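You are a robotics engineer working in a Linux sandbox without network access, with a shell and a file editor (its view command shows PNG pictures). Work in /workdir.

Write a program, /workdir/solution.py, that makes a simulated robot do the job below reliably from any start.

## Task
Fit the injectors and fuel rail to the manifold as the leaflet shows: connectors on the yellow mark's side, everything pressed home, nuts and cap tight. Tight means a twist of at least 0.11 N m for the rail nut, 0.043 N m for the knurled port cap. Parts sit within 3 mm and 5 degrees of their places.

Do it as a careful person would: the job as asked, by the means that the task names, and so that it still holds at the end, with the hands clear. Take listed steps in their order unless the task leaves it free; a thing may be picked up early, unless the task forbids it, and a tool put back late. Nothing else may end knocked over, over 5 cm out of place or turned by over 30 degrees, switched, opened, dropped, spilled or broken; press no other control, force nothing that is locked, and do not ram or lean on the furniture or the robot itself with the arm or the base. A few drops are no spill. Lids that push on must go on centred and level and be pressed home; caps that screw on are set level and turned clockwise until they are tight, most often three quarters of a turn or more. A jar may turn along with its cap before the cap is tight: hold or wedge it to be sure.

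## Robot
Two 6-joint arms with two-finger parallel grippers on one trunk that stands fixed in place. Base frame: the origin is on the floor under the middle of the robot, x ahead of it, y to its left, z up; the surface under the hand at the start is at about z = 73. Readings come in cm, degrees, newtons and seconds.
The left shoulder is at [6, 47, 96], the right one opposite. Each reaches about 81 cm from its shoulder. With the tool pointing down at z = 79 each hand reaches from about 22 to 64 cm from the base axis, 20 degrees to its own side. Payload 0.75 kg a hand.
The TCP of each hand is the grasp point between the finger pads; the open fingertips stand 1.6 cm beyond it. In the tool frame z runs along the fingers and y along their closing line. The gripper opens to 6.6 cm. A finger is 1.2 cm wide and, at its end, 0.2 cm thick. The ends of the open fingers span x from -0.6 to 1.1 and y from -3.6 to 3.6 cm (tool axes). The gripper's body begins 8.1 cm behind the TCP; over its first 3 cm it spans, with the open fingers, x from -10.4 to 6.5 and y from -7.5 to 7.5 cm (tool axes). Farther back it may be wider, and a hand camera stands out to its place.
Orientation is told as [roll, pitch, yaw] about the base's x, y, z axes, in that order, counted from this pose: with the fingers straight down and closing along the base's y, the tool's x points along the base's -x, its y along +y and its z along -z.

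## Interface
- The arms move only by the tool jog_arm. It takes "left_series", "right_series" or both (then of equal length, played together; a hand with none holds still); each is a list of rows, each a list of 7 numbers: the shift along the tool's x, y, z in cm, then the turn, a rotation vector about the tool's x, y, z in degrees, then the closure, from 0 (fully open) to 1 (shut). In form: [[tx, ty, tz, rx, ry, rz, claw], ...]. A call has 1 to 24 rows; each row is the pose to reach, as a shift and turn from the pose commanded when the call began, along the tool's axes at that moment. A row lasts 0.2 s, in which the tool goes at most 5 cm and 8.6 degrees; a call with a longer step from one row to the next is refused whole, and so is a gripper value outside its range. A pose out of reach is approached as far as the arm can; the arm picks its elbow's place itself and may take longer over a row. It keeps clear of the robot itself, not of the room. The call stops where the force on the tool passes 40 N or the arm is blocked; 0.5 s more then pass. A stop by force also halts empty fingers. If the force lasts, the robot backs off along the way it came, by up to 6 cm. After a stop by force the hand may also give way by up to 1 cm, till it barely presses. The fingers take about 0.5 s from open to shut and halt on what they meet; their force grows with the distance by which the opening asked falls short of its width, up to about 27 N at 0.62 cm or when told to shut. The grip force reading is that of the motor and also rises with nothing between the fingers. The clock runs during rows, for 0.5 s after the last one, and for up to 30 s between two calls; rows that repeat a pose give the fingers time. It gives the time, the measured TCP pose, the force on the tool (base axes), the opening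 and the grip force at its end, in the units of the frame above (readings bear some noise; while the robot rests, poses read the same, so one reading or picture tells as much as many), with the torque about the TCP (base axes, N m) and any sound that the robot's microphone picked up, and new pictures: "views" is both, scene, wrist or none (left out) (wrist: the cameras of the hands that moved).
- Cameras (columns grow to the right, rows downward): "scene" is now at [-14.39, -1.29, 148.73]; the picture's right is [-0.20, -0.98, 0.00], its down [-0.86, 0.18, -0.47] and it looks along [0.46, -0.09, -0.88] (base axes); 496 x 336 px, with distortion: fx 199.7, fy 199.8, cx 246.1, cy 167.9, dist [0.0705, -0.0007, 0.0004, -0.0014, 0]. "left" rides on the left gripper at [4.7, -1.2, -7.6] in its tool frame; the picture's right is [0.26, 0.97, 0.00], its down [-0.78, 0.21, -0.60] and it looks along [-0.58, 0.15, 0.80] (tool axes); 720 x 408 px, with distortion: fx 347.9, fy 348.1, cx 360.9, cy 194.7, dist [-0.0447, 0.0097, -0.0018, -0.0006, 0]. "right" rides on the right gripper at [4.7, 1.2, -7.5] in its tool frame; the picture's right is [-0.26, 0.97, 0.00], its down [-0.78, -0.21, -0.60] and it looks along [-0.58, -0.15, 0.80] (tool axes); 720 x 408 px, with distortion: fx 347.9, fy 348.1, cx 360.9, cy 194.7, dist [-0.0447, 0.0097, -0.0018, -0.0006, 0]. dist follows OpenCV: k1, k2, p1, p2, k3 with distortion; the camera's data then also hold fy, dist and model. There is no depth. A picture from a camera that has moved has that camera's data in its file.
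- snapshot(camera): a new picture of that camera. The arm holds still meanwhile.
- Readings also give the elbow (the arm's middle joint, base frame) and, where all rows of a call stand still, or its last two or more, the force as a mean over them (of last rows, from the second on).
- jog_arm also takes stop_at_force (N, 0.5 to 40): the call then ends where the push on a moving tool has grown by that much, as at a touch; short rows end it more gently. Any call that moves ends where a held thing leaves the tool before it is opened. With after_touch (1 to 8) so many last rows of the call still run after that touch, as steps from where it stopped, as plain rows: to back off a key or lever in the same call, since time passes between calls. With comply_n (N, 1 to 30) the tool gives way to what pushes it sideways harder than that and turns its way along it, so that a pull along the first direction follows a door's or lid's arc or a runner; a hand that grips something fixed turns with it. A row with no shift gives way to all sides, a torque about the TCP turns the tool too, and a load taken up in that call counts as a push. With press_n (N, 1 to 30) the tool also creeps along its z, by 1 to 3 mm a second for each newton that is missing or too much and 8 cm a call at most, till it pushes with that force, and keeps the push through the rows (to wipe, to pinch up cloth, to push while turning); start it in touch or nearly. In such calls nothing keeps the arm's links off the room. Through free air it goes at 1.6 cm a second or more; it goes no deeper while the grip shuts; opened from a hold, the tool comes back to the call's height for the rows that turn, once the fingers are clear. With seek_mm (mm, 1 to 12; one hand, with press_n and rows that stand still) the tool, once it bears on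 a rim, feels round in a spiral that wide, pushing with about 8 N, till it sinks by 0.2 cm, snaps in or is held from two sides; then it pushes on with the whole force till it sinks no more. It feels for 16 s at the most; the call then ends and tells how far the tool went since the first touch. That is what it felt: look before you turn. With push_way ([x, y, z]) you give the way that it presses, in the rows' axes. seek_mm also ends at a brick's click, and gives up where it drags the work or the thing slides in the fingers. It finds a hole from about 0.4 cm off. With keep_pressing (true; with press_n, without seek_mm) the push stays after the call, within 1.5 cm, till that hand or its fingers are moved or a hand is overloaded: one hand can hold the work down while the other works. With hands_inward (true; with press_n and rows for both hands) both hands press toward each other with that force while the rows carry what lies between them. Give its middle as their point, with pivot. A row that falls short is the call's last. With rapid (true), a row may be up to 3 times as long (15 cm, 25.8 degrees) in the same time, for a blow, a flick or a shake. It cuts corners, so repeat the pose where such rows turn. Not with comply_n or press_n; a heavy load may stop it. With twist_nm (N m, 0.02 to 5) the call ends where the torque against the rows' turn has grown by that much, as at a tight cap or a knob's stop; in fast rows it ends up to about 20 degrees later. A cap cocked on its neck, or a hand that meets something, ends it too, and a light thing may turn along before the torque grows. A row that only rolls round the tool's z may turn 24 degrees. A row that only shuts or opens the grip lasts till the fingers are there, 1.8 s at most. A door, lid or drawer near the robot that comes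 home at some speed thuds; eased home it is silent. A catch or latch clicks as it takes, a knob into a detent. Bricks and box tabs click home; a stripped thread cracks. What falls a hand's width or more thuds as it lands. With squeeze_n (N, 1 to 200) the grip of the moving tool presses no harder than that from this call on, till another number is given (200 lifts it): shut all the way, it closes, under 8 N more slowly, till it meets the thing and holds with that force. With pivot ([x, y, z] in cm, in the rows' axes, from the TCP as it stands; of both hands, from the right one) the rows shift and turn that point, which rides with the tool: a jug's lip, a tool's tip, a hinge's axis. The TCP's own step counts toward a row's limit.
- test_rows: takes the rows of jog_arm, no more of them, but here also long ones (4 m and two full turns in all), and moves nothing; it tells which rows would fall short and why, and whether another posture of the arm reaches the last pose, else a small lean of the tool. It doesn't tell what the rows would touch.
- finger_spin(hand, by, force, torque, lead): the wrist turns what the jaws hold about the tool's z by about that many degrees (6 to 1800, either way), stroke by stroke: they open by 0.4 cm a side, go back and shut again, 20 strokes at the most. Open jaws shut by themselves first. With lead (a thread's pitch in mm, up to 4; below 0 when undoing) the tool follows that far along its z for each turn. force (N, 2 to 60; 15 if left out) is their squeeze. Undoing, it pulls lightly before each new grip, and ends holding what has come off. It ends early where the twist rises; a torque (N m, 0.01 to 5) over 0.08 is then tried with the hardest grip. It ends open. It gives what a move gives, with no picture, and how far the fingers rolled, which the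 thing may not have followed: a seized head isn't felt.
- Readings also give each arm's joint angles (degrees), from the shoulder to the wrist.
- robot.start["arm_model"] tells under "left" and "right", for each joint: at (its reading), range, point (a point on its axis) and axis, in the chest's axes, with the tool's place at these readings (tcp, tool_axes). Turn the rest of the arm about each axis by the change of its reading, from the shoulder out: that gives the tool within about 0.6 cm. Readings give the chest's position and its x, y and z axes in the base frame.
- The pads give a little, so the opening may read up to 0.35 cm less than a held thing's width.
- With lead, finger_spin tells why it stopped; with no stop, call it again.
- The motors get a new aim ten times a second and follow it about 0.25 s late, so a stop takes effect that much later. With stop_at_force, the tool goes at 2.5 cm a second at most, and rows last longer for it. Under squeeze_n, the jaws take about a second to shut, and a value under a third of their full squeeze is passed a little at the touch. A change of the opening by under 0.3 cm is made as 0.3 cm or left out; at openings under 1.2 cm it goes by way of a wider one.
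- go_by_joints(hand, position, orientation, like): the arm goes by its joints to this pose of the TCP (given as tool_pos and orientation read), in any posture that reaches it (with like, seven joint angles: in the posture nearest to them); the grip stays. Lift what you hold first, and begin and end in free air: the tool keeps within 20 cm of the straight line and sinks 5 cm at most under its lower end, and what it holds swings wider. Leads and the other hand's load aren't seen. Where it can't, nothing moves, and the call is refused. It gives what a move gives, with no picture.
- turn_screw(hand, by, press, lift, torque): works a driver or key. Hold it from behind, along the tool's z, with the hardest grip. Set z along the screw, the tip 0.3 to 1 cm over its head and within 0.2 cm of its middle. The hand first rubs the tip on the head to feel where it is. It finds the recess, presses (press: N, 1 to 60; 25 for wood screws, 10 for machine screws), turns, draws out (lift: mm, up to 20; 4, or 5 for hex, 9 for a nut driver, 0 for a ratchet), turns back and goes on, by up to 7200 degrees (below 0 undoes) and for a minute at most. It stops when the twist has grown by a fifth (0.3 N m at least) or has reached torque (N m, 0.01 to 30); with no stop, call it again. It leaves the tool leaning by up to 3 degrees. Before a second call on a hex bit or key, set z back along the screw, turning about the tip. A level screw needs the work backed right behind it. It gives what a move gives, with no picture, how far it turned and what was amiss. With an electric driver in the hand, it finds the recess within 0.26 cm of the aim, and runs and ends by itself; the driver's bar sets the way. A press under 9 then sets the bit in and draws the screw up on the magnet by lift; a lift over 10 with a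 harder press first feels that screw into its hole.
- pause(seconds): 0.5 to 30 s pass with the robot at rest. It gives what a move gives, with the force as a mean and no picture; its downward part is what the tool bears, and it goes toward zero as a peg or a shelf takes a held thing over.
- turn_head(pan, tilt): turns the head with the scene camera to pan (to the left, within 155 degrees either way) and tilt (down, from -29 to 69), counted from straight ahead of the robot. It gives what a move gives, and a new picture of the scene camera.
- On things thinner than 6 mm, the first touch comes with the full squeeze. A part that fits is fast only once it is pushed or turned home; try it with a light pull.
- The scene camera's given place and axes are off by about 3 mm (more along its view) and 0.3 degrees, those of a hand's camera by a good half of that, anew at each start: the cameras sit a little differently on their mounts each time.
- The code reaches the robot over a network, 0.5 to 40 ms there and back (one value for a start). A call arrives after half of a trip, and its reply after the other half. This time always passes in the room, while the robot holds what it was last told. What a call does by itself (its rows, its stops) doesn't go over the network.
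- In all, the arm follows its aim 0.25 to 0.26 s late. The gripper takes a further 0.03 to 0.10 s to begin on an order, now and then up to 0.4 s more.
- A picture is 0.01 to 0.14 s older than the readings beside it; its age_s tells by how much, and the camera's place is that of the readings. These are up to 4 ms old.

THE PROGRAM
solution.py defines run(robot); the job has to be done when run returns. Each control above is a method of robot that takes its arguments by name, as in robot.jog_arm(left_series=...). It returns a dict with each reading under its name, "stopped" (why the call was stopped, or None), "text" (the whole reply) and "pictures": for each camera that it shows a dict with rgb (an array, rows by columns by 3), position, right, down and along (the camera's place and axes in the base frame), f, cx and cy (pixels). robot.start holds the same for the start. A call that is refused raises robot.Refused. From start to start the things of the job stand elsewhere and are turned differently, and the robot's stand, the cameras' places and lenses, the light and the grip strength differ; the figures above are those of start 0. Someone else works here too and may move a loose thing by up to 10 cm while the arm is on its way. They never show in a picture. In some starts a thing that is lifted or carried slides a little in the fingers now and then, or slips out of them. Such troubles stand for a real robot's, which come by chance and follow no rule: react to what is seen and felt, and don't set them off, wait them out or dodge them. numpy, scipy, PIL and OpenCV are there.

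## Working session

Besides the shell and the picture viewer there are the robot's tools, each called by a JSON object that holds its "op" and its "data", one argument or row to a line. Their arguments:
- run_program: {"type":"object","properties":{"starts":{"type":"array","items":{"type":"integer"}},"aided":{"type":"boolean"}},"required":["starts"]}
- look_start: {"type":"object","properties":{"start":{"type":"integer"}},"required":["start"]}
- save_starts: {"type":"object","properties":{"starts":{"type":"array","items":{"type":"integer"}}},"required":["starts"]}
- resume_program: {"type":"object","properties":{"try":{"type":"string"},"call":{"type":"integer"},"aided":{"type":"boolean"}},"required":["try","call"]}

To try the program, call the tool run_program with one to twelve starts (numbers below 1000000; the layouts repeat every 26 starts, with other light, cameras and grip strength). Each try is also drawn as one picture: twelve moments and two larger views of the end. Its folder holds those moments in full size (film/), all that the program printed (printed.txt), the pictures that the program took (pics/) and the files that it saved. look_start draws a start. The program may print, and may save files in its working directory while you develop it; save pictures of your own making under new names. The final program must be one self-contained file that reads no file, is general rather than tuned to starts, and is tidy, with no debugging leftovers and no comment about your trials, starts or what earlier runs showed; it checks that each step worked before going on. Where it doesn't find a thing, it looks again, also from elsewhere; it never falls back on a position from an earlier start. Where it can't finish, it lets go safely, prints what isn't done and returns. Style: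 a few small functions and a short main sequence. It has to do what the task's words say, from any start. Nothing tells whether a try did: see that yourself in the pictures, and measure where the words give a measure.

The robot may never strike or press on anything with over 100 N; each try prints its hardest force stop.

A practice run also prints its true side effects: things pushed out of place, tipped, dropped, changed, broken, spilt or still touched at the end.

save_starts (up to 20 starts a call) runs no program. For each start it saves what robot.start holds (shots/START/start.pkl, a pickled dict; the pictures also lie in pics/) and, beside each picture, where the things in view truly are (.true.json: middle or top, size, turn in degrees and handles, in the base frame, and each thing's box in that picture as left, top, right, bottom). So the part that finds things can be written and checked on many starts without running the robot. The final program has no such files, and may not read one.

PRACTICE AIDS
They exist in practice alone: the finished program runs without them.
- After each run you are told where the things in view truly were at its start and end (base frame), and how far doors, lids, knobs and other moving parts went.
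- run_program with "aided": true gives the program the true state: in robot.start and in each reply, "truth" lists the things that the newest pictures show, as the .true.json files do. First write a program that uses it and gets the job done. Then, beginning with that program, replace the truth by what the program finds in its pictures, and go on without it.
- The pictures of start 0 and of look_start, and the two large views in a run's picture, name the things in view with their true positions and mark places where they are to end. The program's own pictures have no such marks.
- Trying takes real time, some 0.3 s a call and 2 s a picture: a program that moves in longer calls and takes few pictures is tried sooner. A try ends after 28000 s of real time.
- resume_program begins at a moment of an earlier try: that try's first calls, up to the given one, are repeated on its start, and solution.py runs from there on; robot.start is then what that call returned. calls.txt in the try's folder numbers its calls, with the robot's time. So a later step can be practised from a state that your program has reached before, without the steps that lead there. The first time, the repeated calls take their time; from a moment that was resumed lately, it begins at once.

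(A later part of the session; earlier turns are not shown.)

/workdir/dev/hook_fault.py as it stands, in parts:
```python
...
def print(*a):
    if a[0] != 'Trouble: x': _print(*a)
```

View /workdir/runs/068_start251/film.png

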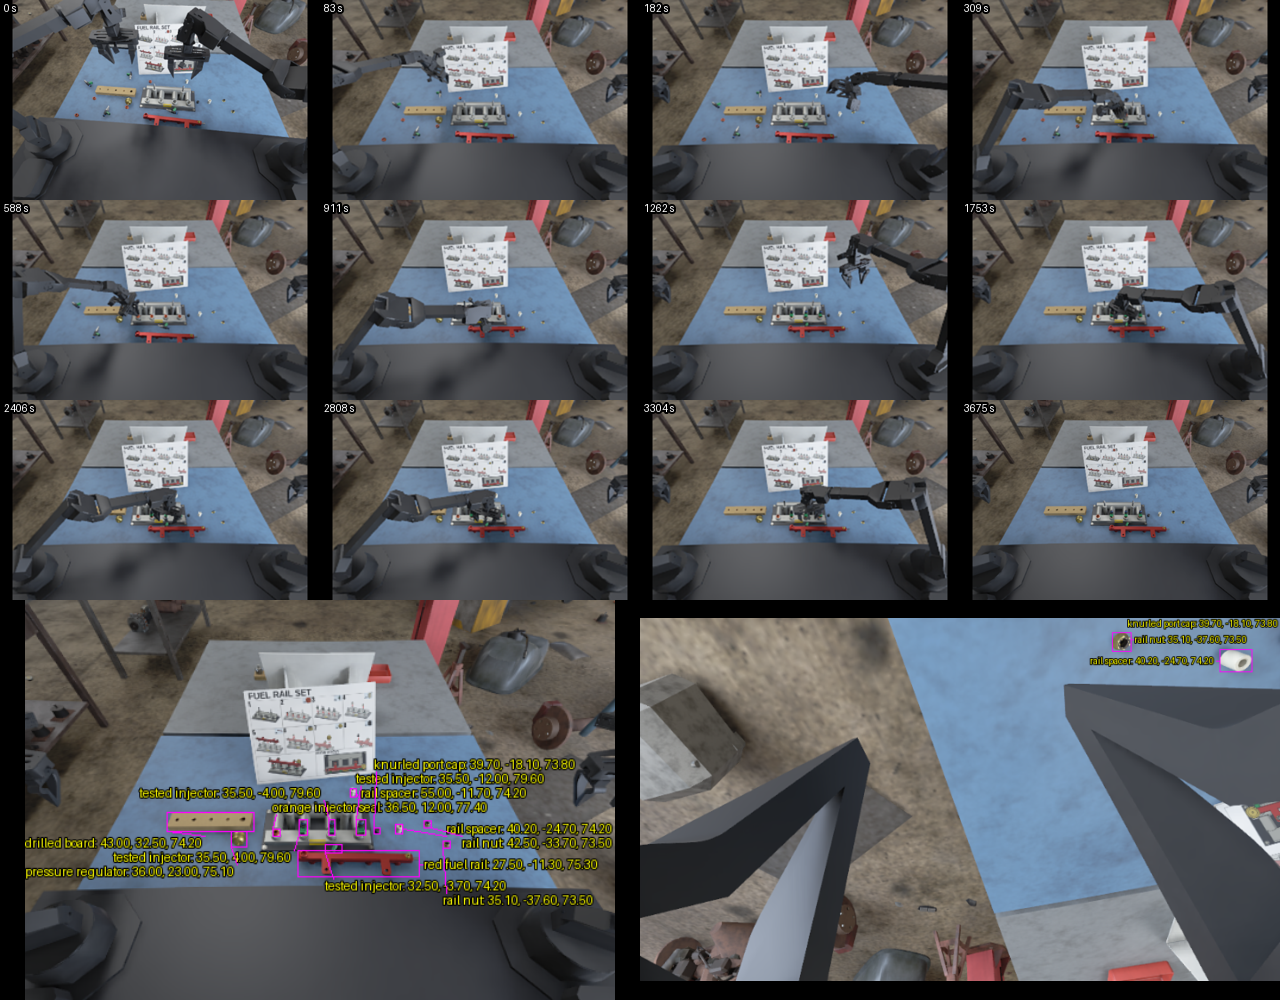

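```bash
cd /workdir; cat > dev/t145.py <<'EOF'
# pictures of a final-build run that show a place
import glob,json,sys,cv2,numpy as np,os
d=sys.argv[1]; P=np.array(list(map(float,sys.argv[2:5]))); n=int(sys.argv[5]); R=float(sys.argv[6]) if len(sys.argv)>6 else 7
fs=sorted(glob.glob(f'/workdir/runs/{d}/pics/*.json'),key=lambda f:int(os.path.basename(f).split('_')[0]))
hits=[]
for f in fs:
    c=json.load(open(f)); r=P-c['position']; x,y,z=[r@c[k] for k in('right','down','along')]
    if z>3 and np.linalg.norm(r)<25 and abs(x/z)<0.45 and abs(y/z)<0.42: hits.append((f,360+348*x/z,195+348*y/z,z))
print(len(hits),[os.path.basename(h[0]).split('_')[0] for h in hits])
hits=[hits[i] for i in np.unique(np.linspace(0,len(hits)-1,n).astype(int))] if n>0 else hits[n:]
ims=[]
for f,u,v,z in hits:
    im=cv2.imread(f[:-4]+'png'); s=160/(R*348/z)
    im=cv2.warpAffine(im,np.array([[s,0,160-s*u],[0,s,160-s*v]]),(320,320),flags=cv2.INTER_CUBIC)
    cv2.putText(im,os.path.basename(f)[:-5],(2,14),0,0.5,(0,255,255),1,cv2.LINE_AA); ims.append(im)
ims+=[0*ims[0]]*(-len(ims)%4)
cv2.imwrite('/workdir/v/o.jpg',np.vstack([np.hstack(ims[i:i+4]) for i in range(0,len(ims),4)]),[1,88])
EOF
python3 dev/t145.py 068_start251 32.5 -3.3 74.2 12; cat src/d_kinds.py | sed -n '1,99p;147,310p'
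```

```text
77 ['198', '205', '213', '224', '240', '243', '270', '289', '311', '337', '343', '350', '385', '454', '457', '462', '519', '523', '531', '683', '818', '821', '835', '838', '1008', '1011', '1025', '1028', '1116', '1119', '1131', '1134', '1147', '1150', '1242', '1246', '1259', '1262', '1275', '1278', '1368', '1371', '1383', '1386', '1399', '1402', '1414', '1417', '1426', '1442', '1445', '1458', '1461', '1632', '1635', '1649', '1652', '1742', '1745', '1757', '1760', '1764', '1767', '1773', '1776', '1789', '1792', '1887', '1890', '1981', '1984', '1996', '1999', '2011', '2014', '2026', '2030']


# ---------------------------------------------------------------- the kinds of things, and where they are

PAD_X, TIP_Z = 0.37, 1.65       # middle of the fingertips' edge, in the tool frame
SLACK = 1.0     # how much wider than a thing the fingers open


def hold(frame, width, below=9, depth=0.45, sides=(0,), risk=0, is_spare=False):
    """The grips that pinch a thing squarely across the z axis of a frame.

    The fingertips reach past the frame's origin by at most depth, and along its axis by at most below.
    Spare grips only serve to move the thing on the table.
    """
    pitch, roll, side = grid(np.arange(0, 151, 7.5), (0, 180), sides)
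    sin, cos = np.sin(np.radians(pitch)), np.cos(np.radians(pitch))
    deep = np.clip((below - 0.5 * sin) / np.maximum(cos, 0.1), 0.2, depth)
    grips = np.recarray(len(pitch), [("pose", float, (4, 4)), ("width", float), ("risk", float), ("is_spare", bool)])
    grips.pose = frame @ rz(side) @ ry(-pitch) @ DOWN @ rz(roll) @ at(-PAD_X, 0, deep - TIP_Z)
    grips.width, grips.risk, grips.is_spare = width, risk, is_spare
    return grips


@dataclass(eq=False)
class Kind:
    name: str
    shape: Shape
    colour: str                 # the colour by which it is spotted
    count: int = 1
    rests: tuple = (EYE,)       # the ways it can lie on the table; it is put down in one of the first two
    holds: tuple = ()
    squeeze: float = 200
    is_round: bool = True

    @cached_property
    def size(self):
        return apart(*self.shape.bounds)

    @property
    def spins(self):
        """The turns about its axis that leave it as it was."""
        return SPINS if self.is_round else EYE[None]

    @cached_property
    def patch(self):
        """Points on the part of the surface that has the telling colour."""
        points, _, colours = self.shape.skin
        return points[colours == list(COLOURS).index(self.colour)]

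    @cached_property
    def grips(self):
        return self.keeping_clear(self.holds)

    def keeping_clear(self, holds):
        """Those grips of the holds in which the open hand keeps clear of the thing itself."""
        grips = np.concatenate(holds).view(np.recarray)
        gaps = np.zeros(len(grips))
        for width in set(grips.width):
            alike, (points, radii) = grips.width == width, hand_balls(width + SLACK)
            gaps[alike] = (self.shape.distance(carry(grips.pose[alike], points)) - radii).min(1)
        return grips[gaps > -0.12]

    def strewn(self, n, rests=None):
        """So many poses at rest on the table, about the origin, turned at random."""
        rests = np.array(self.rests if rests is None else rests) @ at(-self.shape.middle * UP)
        rests = at(0, 0, TABLE - carry(rests, self.shape.corners)[..., 2].min(1)) @ rests
        return rz(RANDOM.uniform(0, 360, n)) @ RANDOM.choice(rests, n)


TWO_WAYS, THREE_WAYS = (EYE, rx(90)), (EYE, rx(90), rx(180))
MANIFOLD = Kind("manifold", manifold_shape(), "yellow")
LEAFLET = Kind("leaflet", leaflet_shape(), "white")
BOARD = Kind("board", board_shape(), "wood")
RAIL = Kind("rail", rail_shape(), "red", 1, ry((0, -90)),
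            [hold(at(0, y, z), 2.2, depth=0.8, sides=(90, -90), risk=abs(y) / 4 + 1.5 * (z - 1.4))
             for y in range(-4, 5) for z in (1.4, 2.1, 2.5)]
            + [hold(at(0, y, 2.2) @ ry(roll + skew), 2.2, depth=depth, sides=(90, -90),
                    risk=abs(y) / 4 + abs(skew) / 8, is_spare=True)
               for y, skew, (roll, depth) in product((-3, 0, 3), (-13, 0, 13), ((0, 1), (90, 0.5), (180, 1)))],
            is_round=False)
BRACKETS = [hold(stud @ at(x, 0, 3.05), 2.4, depth=depth, sides=(180,))
            for stud in STUDS for x, depth in ((0, 0.9), (-0.5, 0.4))]
REGULATOR = Kind("regulator", regulator_shape(), "brass", 1, rx((78, 107, 90, 45, 135, 0)),
                 [hold(at(0, 0, 2.4), 4.15, depth=0.9)])
INJECTOR = Kind("injector", injector_shape(), "green", 4, (*rx((90, -90) * 2) @ rz((0, 0, -40, 40)), ry(-62), EYE),
                [hold(at(0, 0, 6.3), 1.25, sides=range(0, 360, 15)),
                 hold(at(0, 0, 2.45), 1.65, depth=0.35, sides=np.r_[75:106:15, 255:286:15], is_spare=True),
                 hold(at(0, 0, 0.8), 0.85, depth=0.3, sides=np.r_[60:121:15, 240:301:15], is_spare=True),
                 hold(at(-1.88, 0, 4.6) @ ry(110), 1.1, depth=0.35, sides=(90, -90), is_spare=True)],
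                is_round=False)
SEAL = Kind("seal", ring_shape("orange", 0.925, 1.1, 0.49), "orange", 4, TWO_WAYS,
            [hold(at(0, 0, 0.85), 1.85, 0.38)], squeeze=4)
SPACER = Kind("spacer", ring_shape("light", 0.9, 2.5, 0.43), "light", 2, TWO_WAYS, [hold(at(0, 0, 1.7), 1.8)])
NUT = Kind("nut", nut_shape(), "brass", 2, THREE_WAYS,
           [hold(at(0, 0, 0.68), 1.5, 0.42), hold(at(0, 0, 0.3) @ DOWN, 1.7, 0.42, risk=1, is_spare=True)])
CAP = Kind("cap", cap_shape(), "glossy", 1, THREE_WAYS,
           [hold(at(0, 0, 1.0), 1.55, 0.6), hold(at(0, 0, 0.5) @ DOWN, 1.55, 0.6, risk=1, is_spare=True)])
LOOSE = (RAIL, BOARD, REGULATOR, INJECTOR, SEAL, SPACER, NUT, CAP)

        weights = seen * mask[v, u] / apart(points, view.eye) * 40
        total += (weights * cv2.dilate(view.shows(colour), np.ones((5, 5)))[v, u]).mean(-1)
        count += weights.mean(-1)
    return total / (count + 0.5)


def spots(kind, views, things):
    """Places where the pictures agree on a new patch of the kind's colour, the surest first."""
    telling = kind in (INJECTOR, SEAL, RAIL)
    known = [t for t in things if not telling or t.kind in (kind, LEAFLET)]
    masks = [np.all([view.free] + [view.without(t.shape.hulls, t.pose) for t in known], 0) for view in views]
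    heights = TABLE + np.arange(0.5, 16 if kind is RAIL else 9 if telling else 4, 0.35)
    places, area = [], len(kind.patch) * kind.shape.step ** 2 / 4
    for view, mask in zip(views, masks):
        _, _, stats, middles = cv2.connectedComponentsWithStats(view.shows(kind.colour) * mask)
        rays = np.stack([view.on_level(middles, z) for z in heights], 1)
        size = stats[:, cv2.CC_STAT_AREA] * (apart(rays[:, 0], view.eye) / view.focus[0]) ** 2 / area
        places.append(rays[(size > 0.12) & (size < 3) & (np.abs(rays[:, 0, :2] - (52, 0)) < (33, 70)).all(1)])
    places = np.concatenate(places)
    sure = share_of(kind.colour, views, masks, places[:, :, None]) - 0.01 * (heights - TABLE)
    places, sure = places[np.arange(len(places)), sure.argmax(1)], sure.max(1)
    ring = carry(rz(np.arange(0, 360, 30)), (min(kind.size, 6), 0, 0))
    on_table = share_of("table", views, masks, places[:, None] * (1, 1, 0) + TABLE * UP + ring)
    sure *= np.minimum(2 * on_table + 0.4 * telling, 1)
    while len(places) and sure.max() > 0.25:
        near = apart(places, places[sure.argmax()]) < 0.4 * kind.size + 0.6
        yield np.average(places[near], 0, np.maximum(sure[near], 0) ** 4)
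        places, sure = places[~near], sure[~near]


def best_views(views, place, size, things):
    """The few pictures that show most of what is at this place."""
    around = place + RANDOM.uniform((-1, -1, 0), (1, 1, 0.3), (40, 3)) * size / 3
    worth = np.array([(v.sees(around) & ~hidden(around, v.eye, things)).mean() ** 3 / (apart(v.eye, place) + 15)
                      for v in views])
    return [views[k] for k in np.argsort(-worth)[:4] if worth[k] > 0.2 * worth.max()]


def best_of_groups(views, shape, groups, count):
    """The pose whose edges match best in each of the best groups of like poses."""
    scores = np.array([sum(edge_scores(view, shape, poses) for view in views[:2]) for poses in groups])
    return [groups[k, scores[k].argmax()] for k in np.argsort(-scores.max(1))[:count]]


def resting_fits(kind, views, place, things):
    """For each way of resting with the telling patch near this place, the poses whose edges match best."""
    heights, steps = np.arange(0, 6, 0.25), np.linspace(-0.1, 0.1, 9) * kind.size
    column = place * (1, 1, 0) + np.outer(TABLE + heights + 0.1, UP)
    ground = heights[np.argmax(clearance(things, column[:, None], np.zeros(1)) > 0)]
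    shifts = at(place * (1, 1, 0) + grid(steps, steps, {0, ground}).T)
    for rest in kind.rests:
        yaws = np.arange(0, 360, 360 if kind.is_round and abs(rest[2, 2]) > 0.99 else 70 / kind.size)
        T = kind.strewn(1, [rest])
        groups = shifts @ rz(yaws)[:, None] @ at(-carry(T, kind.patch.mean(0)) * (1, 1, 0)) @ T
        yield from best_of_groups(views, kind.shape, groups, 2)


def look_alikes(kind, views, T):
    """Poses that are easily mistaken for this one."""
    if kind is RAIL:
        roll, flip = grid(range(0, 360, 30), (0, 180))
        shifts = at(grid((0, -0.3, 0.3), np.fft.fftfreq(56) * 14, (2.2, 1.9, 2.5)).T)
        return best_of_groups(views, kind.shape, T @ shifts @ (rz(flip) @ ry(roll) @ at(0, 0, -2.2))[:, None], 4)
    return T @ rz((-36, -24, -12, 12, 24, 36)) if kind is INJECTOR else []


def locate(kind, views, place, things):
    """The pose and the score of a thing of this kind whose telling patch is seen near the place."""
    views, n, spread = best_views(views, place, kind.size, things), 1000, 0.06 * kind.size + 0.1
    if not views:
        return EYE, -1.0
    doubts = np.array([(0.4, 0.4, 8, spread, spread, 0.1), (15, 15, 10, spread, spread, spread)])
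    starts = []
    for leaning in (0,) if kind is BOARD else (0, 1):
        poses = kind.strewn(n)
        aside = place - carry(poses, kind.patch.mean(0)) + RANDOM.normal(size=(n, 3)) * spread
        starts.append((search(views, kind.shape, at(aside * (1, 1, leaning)) @ poses, doubts[leaning])[0], leaning))
    if kind.size < 10:
        starts += [(T, 0) for T in resting_fits(kind, views, carry(starts[0][0], kind.patch.mean(0)), things)]

    def refined(T, leaning):
        T, match = fit_edges(views, kind.shape, T, doubts[leaning] / 2, blockers=things, reaches=(6, 4, 3))
        usual = apart(T[2, :3], kind.rests[0][2, :3]) < 0.3 or kind.size > 5
        gaps = clearance(things, carry(T, [kind.shape.middle, *kind.shape.skin[0][:60]])[:, None], np.zeros(1))
        sunk = 0.4 * (kind is SEAL)     # it may lie crosswise in a port
        is_free = gaps[0] + sunk > 0.3 and np.mean(gaps + sunk < -0.4) < 0.15
        score = colour_scores(views, kind.shape, T[None], exact=True)[0]
        return T, score * match * (1 - 0.15 * leaning) * (1 if usual else 0.7) * is_free

    fits = sorted((refined(*start) for start in starts), key=score_of)[-3:]
    others = [refined(T, int(tilt_of(T) > 3)) for T in look_alikes(kind, views, fits[-1][0])]
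    return max(fits + others + [refined(T, 1) for T, _ in fits], key=score_of)


def orient_cap(views, T, things):
    """The cap looks much the same however it lies: close pictures tell its axis by edges, its ends by the dark hole."""
    middle, doubt = CAP.shape.middle, (0.2, 0.2, 4, 0.13, 0.13, 0.05)
    starts = at(carry(T, middle)) @ np.r_[[EYE], rz(range(0, 180, 20)) @ rx(90)] @ at(-middle)
    T, _ = max((fit_edges(views, CAP.shape, start, doubt, blockers=things) for start in [T, *starts]), key=score_of)
    poses = np.array([T, T @ at(2 * middle) @ rx(180)])
    facing = -unit(carry(inv(poses), [view.eye for view in views])) @ UP
    end, k = np.unravel_index(facing.argmax(), facing.shape)
    v, u, _ = views[k].cells(views[k].project(carry(poses[end] @ SPINS, [(0.15, 0, 0), (0.6, 0, 0)])))
    inside, rim = np.median(views[k].rgb[v, u].sum(-1), 0)
    return poses[end if inside < (0.9 - 0.2 * facing.max()) * rim else 1 - end]


def find(kind, views, things, mistakes=()):
    """Add the missing things of this kind as far as the pictures show them, the doubtful ones last."""
    def missing():
        return kind.count - sum(t.kind is kind for t in things)

    def add(T, score, least):
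        new = Thing(kind, T)
        if missing() and score > least and all(apart(t.middle, new.middle) > 1.3 for t in [*things, *mistakes]):
            things.append(new)

    fits = []
    for _ in range(2):
        for place in islice(spots(kind, views, things), missing() + 8) if missing() and views else ():
            if missing():
                fits.append(locate(kind, views, place, things))
                add(*fits[-1], 0.3)
    for fit in sorted(fits, key=score_of, reverse=True):
        add(*fit, 0.11)
    note("find", kind.name, "missing", missing(), np.array([f[1] for f in fits])) if fits else 0


def find_upright(views, shape, xs, ys):
    """Search the table for a big thing that roughly faces the robot; gives its pose and score."""
    x, y, yaw = grid(xs, ys, np.arange(-24, 25, 12))
    poses = at(x, y, TABLE) @ rz(yaw)
    scores = np.concatenate([colour_scores(views, shape, part) for part in np.array_split(poses, 10)])
    return search(views, shape, poses[np.argsort(-scores)[:200]], np.array((0.01, 0.01, 5, 1.2, 1.2, 0.01)))


def find_manifold(views):
    """The manifold's pose, and how well its edges match there."""
    shape, doubt = with_table(manifold_shape(), -3.4, 16.4, 11), (0.01, 0.01, 3, 1, 1, 0.01)
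    poses = [find_upright(views, shape, np.arange(x, x + 9, 2), np.arange(-45, 46, 2.5))[0] for x in (28, 38, 48, 58)]
    for _ in range(4):
        T, match = max((fit_edges(views, MANIFOLD.shape, T, doubt, reaches=(5, 3)) for T in poses), key=score_of)
        poses = [T, *twist(RANDOM.normal(size=(25, 6)) * doubt, carry(T, shape.middle)) @ T]
    return T, match


def find_table(view):
    """The least and the greatest x and y of the table top."""
    _, labels, stats, _ = cv2.connectedComponentsWithStats(view.shows("table"))
    pixels = np.argwhere(labels == 1 + stats[1:, cv2.CC_STAT_AREA].argmax())[:, ::-1]
    return np.percentile(view.on_level(pixels, TABLE)[:, :2], (3, 97), 0)


def find_leaflet(views, manifold):
    """The pose of the leaflet, which stands somewhere behind the manifold."""
    x, y, _ = manifold.pose[:3, 3]
    foot = with_table(leaflet_shape(2.5), 0, 21, 3)
    return find_upright(views, foot, x + np.arange(14, 36, 1.5), y + np.arange(-30, 31, 3))[0]
```

View /workdir/v/o.jpg

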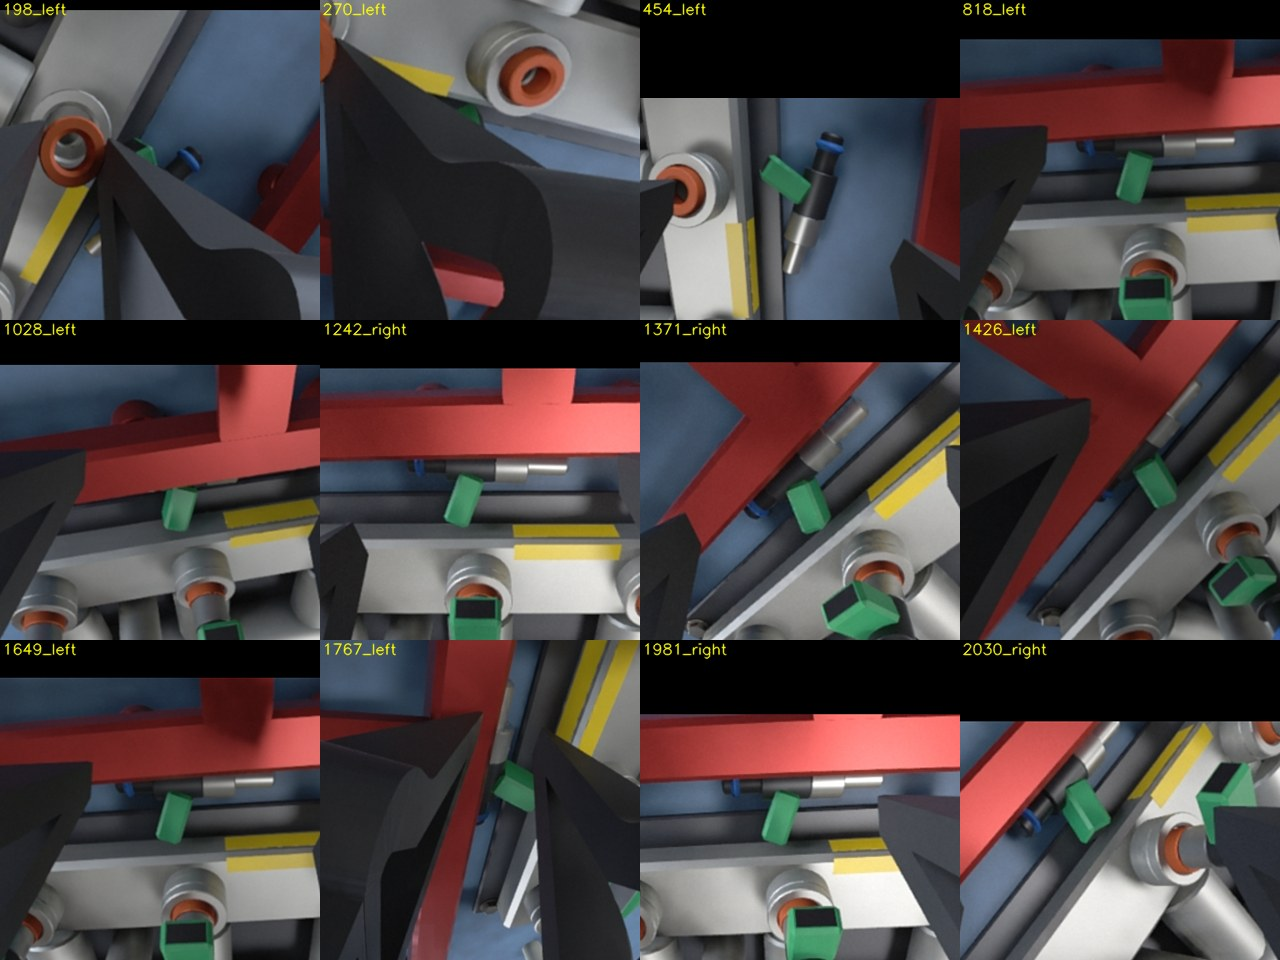

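```bash
cd /workdir; cat src/c_vision.py; grep -n "COLOURS" -A16 src/b_shapes.py | head -40
```

```text
# ---------------------------------------------------------------- pictures

# Each colour as ranges of log(red / green), log(blue / green) and log brightness against the table.
COLOURS = {
    "table": ((-0.9, -0.1), (0.1, 0.6), (-0.95, 0.4)),
    "light": ((-0.1, 0.15), (-0.2, 0.08), (-0.25, 2)),
    "white": ((-0.1, 0.15), (-0.2, 0.08), (-0.1, 2)),
    "grey": ((-0.11, 0.2), (-0.2, 0.1), (-1.2, 2)),
    "dark": ((-0.6, 0.25), (-0.2, 0.5), (-4, -0.6)),
    "glossy": ((-0.11, 0.2), (-0.2, 0.12), (-4, 0.5)),
    "red": ((0.45, 3), (-0.15, 0.4), (-4, 1)),
    "orange": ((0.45, 2), (-1.2, -0.12), (-2.5, 1)),
    "brass": ((-0.1, 0.4), (-2, -0.2), (-2, 2)),
    "wood": ((0.05, 0.35), (-0.6, -0.15), (-1, 1)),
    "yellow": ((-0.05, 0.35), (-3, -0.35), (-0.6, 2)),
    "green": ((-2, -0.2), (-0.8, -0.05), (-2.5, 1)),
    "blue": ((-3, -0.4), (0.4, 2), (-1.6, 0.2)),
}
TABLE_TINT = np.array([0.82, 1.0, 1.21])


class View:
    """A picture with its camera's pose, and a mask of what the robot's own fingers leave free."""

    def __init__(self, picture):
        self.rgb = picture["rgb"]
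        self.focus, self.centre = np.array([picture["f"], picture["fy"]]), np.array([picture["cx"], picture["cy"]])
        self.dist = np.array(picture["dist"], float)
        self.pose = at(picture["position"])
        axes = np.transpose([picture["right"], picture["down"], picture["along"]])
        self.pose[:3, :3] = Rotation.from_matrix(axes).as_matrix()
        self.free = np.ones(self.rgb.shape[:2], np.uint8)

    @property
    def eye(self):
        return self.pose[:3, 3]

    @property
    @lru_cache(6)
    def smooth(self):
        return cv2.GaussianBlur(np.float32(255 * np.linspace(0, 1, 256) ** 0.8)[self.rgb], (0, 0), 0.8)

    @property
    @lru_cache(3)
    def edge_maps(self):
        """For each of eight directions, a blurred map of the edges across it."""
        gx, gy = cv2.Sobel(self.smooth, -1, 1, 0) / 8, cv2.Sobel(self.smooth, -1, 0, 1) / 8
        xx, xy, yy = (np.einsum("ijk,ijk->ij", a, b) for a, b in ((gx, gx), (gx, gy), (gy, gy)))
        slopes = [np.sqrt(np.abs(c * c * xx + 2 * c * s * xy + s * s * yy))
                  for c, s in np.float32(rz(np.arange(8) * 22.5)[:, :2, 0])]
        edges = (np.maximum(slopes[k] - 1.5 * slopes[k - 4], 0) for k in range(8))
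        maps = (cv2.GaussianBlur(edge / (edge + 4) * self.free, (0, 0), 2.5) for edge in edges)
        return np.array([near - cv2.blur(near, (31, 31)) for near in maps])

    @cached_property
    def colours(self):
        """For each pixel, one bit for each colour that it has."""
        rgb = cv2.GaussianBlur(self.rgb.astype(np.float32), (0, 0), 0.7) + 4
        r, g, b = rgb.transpose(2, 0, 1)
        table = (b > 1.25 * r) & (g > 1.05 * r) & (b > 1.05 * g) & (b > 70) & (self.free > 0)
        tint = np.median(rgb[table], 0) if table.sum() > 3000 else 140 * TABLE_TINT
        r, g, b = np.log(rgb * np.float32(TABLE_TINT / tint)).transpose(2, 0, 1)
        hues = np.dstack([r - g, b - g, g])
        return sum(np.uint16(cv2.inRange(hues, *zip(*ranges)) & 1) << k for k, ranges in enumerate(COLOURS.values()))

    def shows(self, colour):
        return np.uint8(self.colours >> list(COLOURS).index(colour) & 1)

    def project(self, points):
        p = (points - self.eye) @ self.pose[:3, :3]
        x, y = np.moveaxis(np.clip(p[..., :2] / np.maximum(p[..., 2:], 0.2), -2, 2), -1, 0)
        k1, k2, p1, p2, _ = self.dist
        r = x * x + y * y
        k = 1 + k1 * r + k2 * r * r + 2 * (p1 * y + p2 * x)
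        return np.stack([x * k + p2 * r, y * k + p1 * r], -1) * self.focus + self.centre

    def on_level(self, pixels, z):
        """Where the rays through the pixels reach this height."""
        flat = cv2.undistortPoints(((pixels - self.centre) / self.focus).reshape(-1, 1, 2), np.eye(3), self.dist)
        rays = np.c_[flat[:, 0], np.ones(len(flat))] @ self.pose[:3, :3].T
        return self.eye + rays * (z - self.eye[2]) / np.minimum(rays[:, 2:], -1e-3)

    def cells(self, pixels):
        """Row and column of each pixel, and whether it is free to see."""
        size = np.array(self.free.shape[::-1])
        u, v = np.moveaxis(np.clip(pixels + 0.5, 0, size - 1).astype(int), -1, 0)
        return v, u, (self.free[v, u] > 0) & ((pixels > 2) & (pixels < size - 3)).all(-1)

    def sees(self, points):
        return self.cells(self.project(points))[2]

    def without(self, hulls, T):
        """The mask of free pixels, less the outlines of these convex bodies at this pose."""
        free = self.free.copy()
        for corners in hulls:
            outline = cv2.convexHull(self.project(carry(T, corners)).round().astype(np.int32))
            cv2.fillPoly(free, [outline], 0)
            cv2.polylines(free, [outline], True, 0, 5)
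        return free

    def outline(self, shape, T, blockers=(), anywhere=False):
        """The shape's visible edge points, their pixels and the edges' normals in the picture."""
        points, ways = shape.edges(carry(inv(T), self.eye))
        points, ways = carry(T, points), ways @ T[:3, :3].T
        pixels = self.project(points)
        tangents = self.project(points + 0.01 * ways) - pixels
        length = np.linalg.norm(tangents, axis=1) * apart(points, self.eye) * 100 / self.focus[0]
        seen = (self.cells(pixels)[2] | anywhere) & (length > 0.1 + np.arange(len(points)) * 0.5 % 0.81)
        seen[seen] = ~hidden(points[seen], self.eye, blockers)
        return points[seen], pixels[seen], unit(tangents[seen])[:, ::-1] * (1, -1)

    def steps(self, pixels, normals, reach):
        """Offsets and strengths of the colour steps met along each normal."""
        offsets = np.arange(-reach - 1, reach + 1.1, 0.5)
        profile, image = 0, self.smooth
        for aside in (-1.2, 0, 1.2):
            start = pixels + aside * normals[:, ::-1] * (1, -1)
            line = (start[:, None] + normals[:, None] * offsets[:, None]).astype(np.float32)
            profile = profile + cv2.remap(image, line, None, cv2.INTER_LINEAR, borderMode=cv2.BORDER_REPLICATE)
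        slope = np.linalg.norm(profile[:, 2:] - profile[:, :-2], axis=2) / 5.2
        before, here, after = slope[:, :-2], slope[:, 1:-1], slope[:, 2:]
        peak = (here >= before) & (here > after) & (here > 2)
        nudge = 0.25 * (before - after) / np.minimum(before - 2 * here + after, -1e-6)
        return offsets[2:-2] + np.where(peak, nudge, 0), np.where(peak, here / (here + 6), 0)

    def flow(self, points, pivot):
        """How far the points move in the picture for each unit of a twist about the pivot."""
        moved = carry(twist(0.01 * np.eye(6), pivot), points)
        return np.moveaxis(self.project(moved) - self.project(points), 0, -1) * 100


def hidden(points, eye, things, grow=-0.03):
    result = np.zeros(len(points), bool)
    for thing in things:
        back = inv(thing.pose)
        result |= thing.shape.hides(carry(back, points), carry(back, eye), grow)
    return result


def fit_edges(views, shape, T, doubt, pivot=None, blockers=(), reaches=(8, 4, 3)):
    """Move the shape's edges onto those in the pictures; gives the pose and the share that matches.

    doubt tells how far the pose may be off, in degrees and cm: one figure each, or three.
    """
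    pivot = carry(T, shape.middle) if pivot is None else pivot
    prior, x = np.diag(np.repeat(doubt, 6 // len(doubt)) ** -2.0), np.zeros(6)
    for reach in reaches:
        found = []
        for view in views:
            points, pixels, normals = view.outline(shape, twist(x, pivot) @ T, blockers)
            if len(points) > 5:
                flow = np.einsum("ni,nij->nj", normals, view.flow(points, pivot + x[3:]))
                found.append((*view.steps(pixels, normals, reach), flow))
        if not found:
            return T, 0.0
        offsets, strengths, flow = map(np.concatenate, zip(*found))
        dx = np.zeros(6)
        for blur in np.geomspace(reach / 2, max(reach / 5, 0.7), 6):
            weights = strengths * np.exp(-0.5 * ((offsets - (flow @ dx)[:, None]) / blur) ** 2)
            total = weights.sum(1)
            match = total / (total + 0.15)
            pull = flow.T * match / (4 * blur ** 2)
            dx = np.linalg.solve(pull @ flow + prior, pull @ ((weights * offsets).sum(1) / (total + 1e-9)) - prior @ x)
        x += dx
    return twist(x, pivot) @ T, match.sum() / max(len(match), 40)


def edge_scores(view, shape, poses):
    """How well the shape's edges match the picture at each of many poses near the first."""
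    points, _, normals = view.outline(shape, poses[0], anywhere=True)
    pick = RANDOM.permutation(len(points))[:400]
    bins = np.round(np.arctan2(normals[pick, 1], normals[pick, 0]) * 8 / np.pi).astype(int) % 8
    scores = []
    for part in np.array_split(poses @ inv(poses[0]), len(poses) // 400 + 1):
        v, u, seen = view.cells(view.project(carry(part, points[pick])))
        scores.append((view.edge_maps[bins, v, u] * seen).sum(1) / (len(pick) + 20))
    return np.concatenate(scores)


def colour_scores(views, shape, poses, exact=False):
    """How well the shape's colours fill its outline, and end there, at each pose: from -1 to 1.

    Only an exact score takes account of how the shape hides itself.
    """
    points, normals, colours = (a[:1200 if exact else 240] for a in shape.skin)
    total = count = 0
    for view in views:
        eyes = carry(inv(poses), view.eye)[:, None]
        facing = (unit(eyes - points) * normals).sum(-1)
        rim = (np.abs(facing) < 0.2) & (colours > 0)
        weights = np.where(rim, 0.6, np.maximum(facing, 0))
        halo = max(1.5 * shape.step, 2.5 * apart(eyes[0, 0], points[0]) / view.focus[0])
        probes = points + halo * rim[..., None] * normals
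        if exact:
            weights = weights * ~shape.hides(probes + rim[..., None] * (probes - eyes), eyes)
        v, u, seen = view.cells(view.project(carry(poses, probes)))
        bits = view.colours[v, u]
        match = (bits >> colours & 1) - ((bits & 1) == (colours > 0))
        total += (weights * seen * match * np.where(rim, -1, 1)).sum(1)
        count += (weights * np.maximum(seen, 0.1 if exact else 0.5)).sum(1)
    return total / count


def search(views, shape, poses, doubt, floor=TABLE):
    """Start from many poses and breed the one whose colours match best, above the floor."""
    for scale in (1, 0.7, 0.5, 0.3, 0.2, 0.1):
        sunk = np.maximum(floor - 0.1 - carry(poses, shape.corners)[..., 2].min(1), 0)
        scores = colour_scores(views, shape, poses) - 0.5 * sunk
        best = poses[np.argsort(-scores)[:15]]
        parents = np.repeat(best, 15, 0)
        x = RANDOM.normal(size=(len(parents), 6)) * np.repeat(doubt, 6 // len(doubt)) * scale
        poses = np.concatenate([best, twist(x, carry(parents, shape.middle)) @ parents])
    return best[0], scores.max()
99:            colours.append(np.full(n, list(COLOURS).index(colour)))
100-        points, normals, colours = map(np.concatenate, (points, normals, colours))
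101-        outside = (self.distance(points + 0.02 * normals) > 0) & (apart(points[:, :2], 0) >= self.bore)
102-        keep = RANDOM.permutation(np.flatnonzero(outside))
103-        return points[keep], normals[keep], colours[keep]
104-
105-    @cached_property
106-    def probes(self):
107-        """Some points of the surface, as far apart as can be, that stand for the shape among obstacles."""
108-        points, gaps = self.skin[0], np.inf
109-        chosen = [points[0]]
110-        while len(chosen) < 80:
111-            gaps = np.minimum(gaps, apart(points, chosen[-1]))
112-            chosen.append(points[gaps.argmax()])
113-        return np.array(chosen)
114-
115-    @cached_property
```

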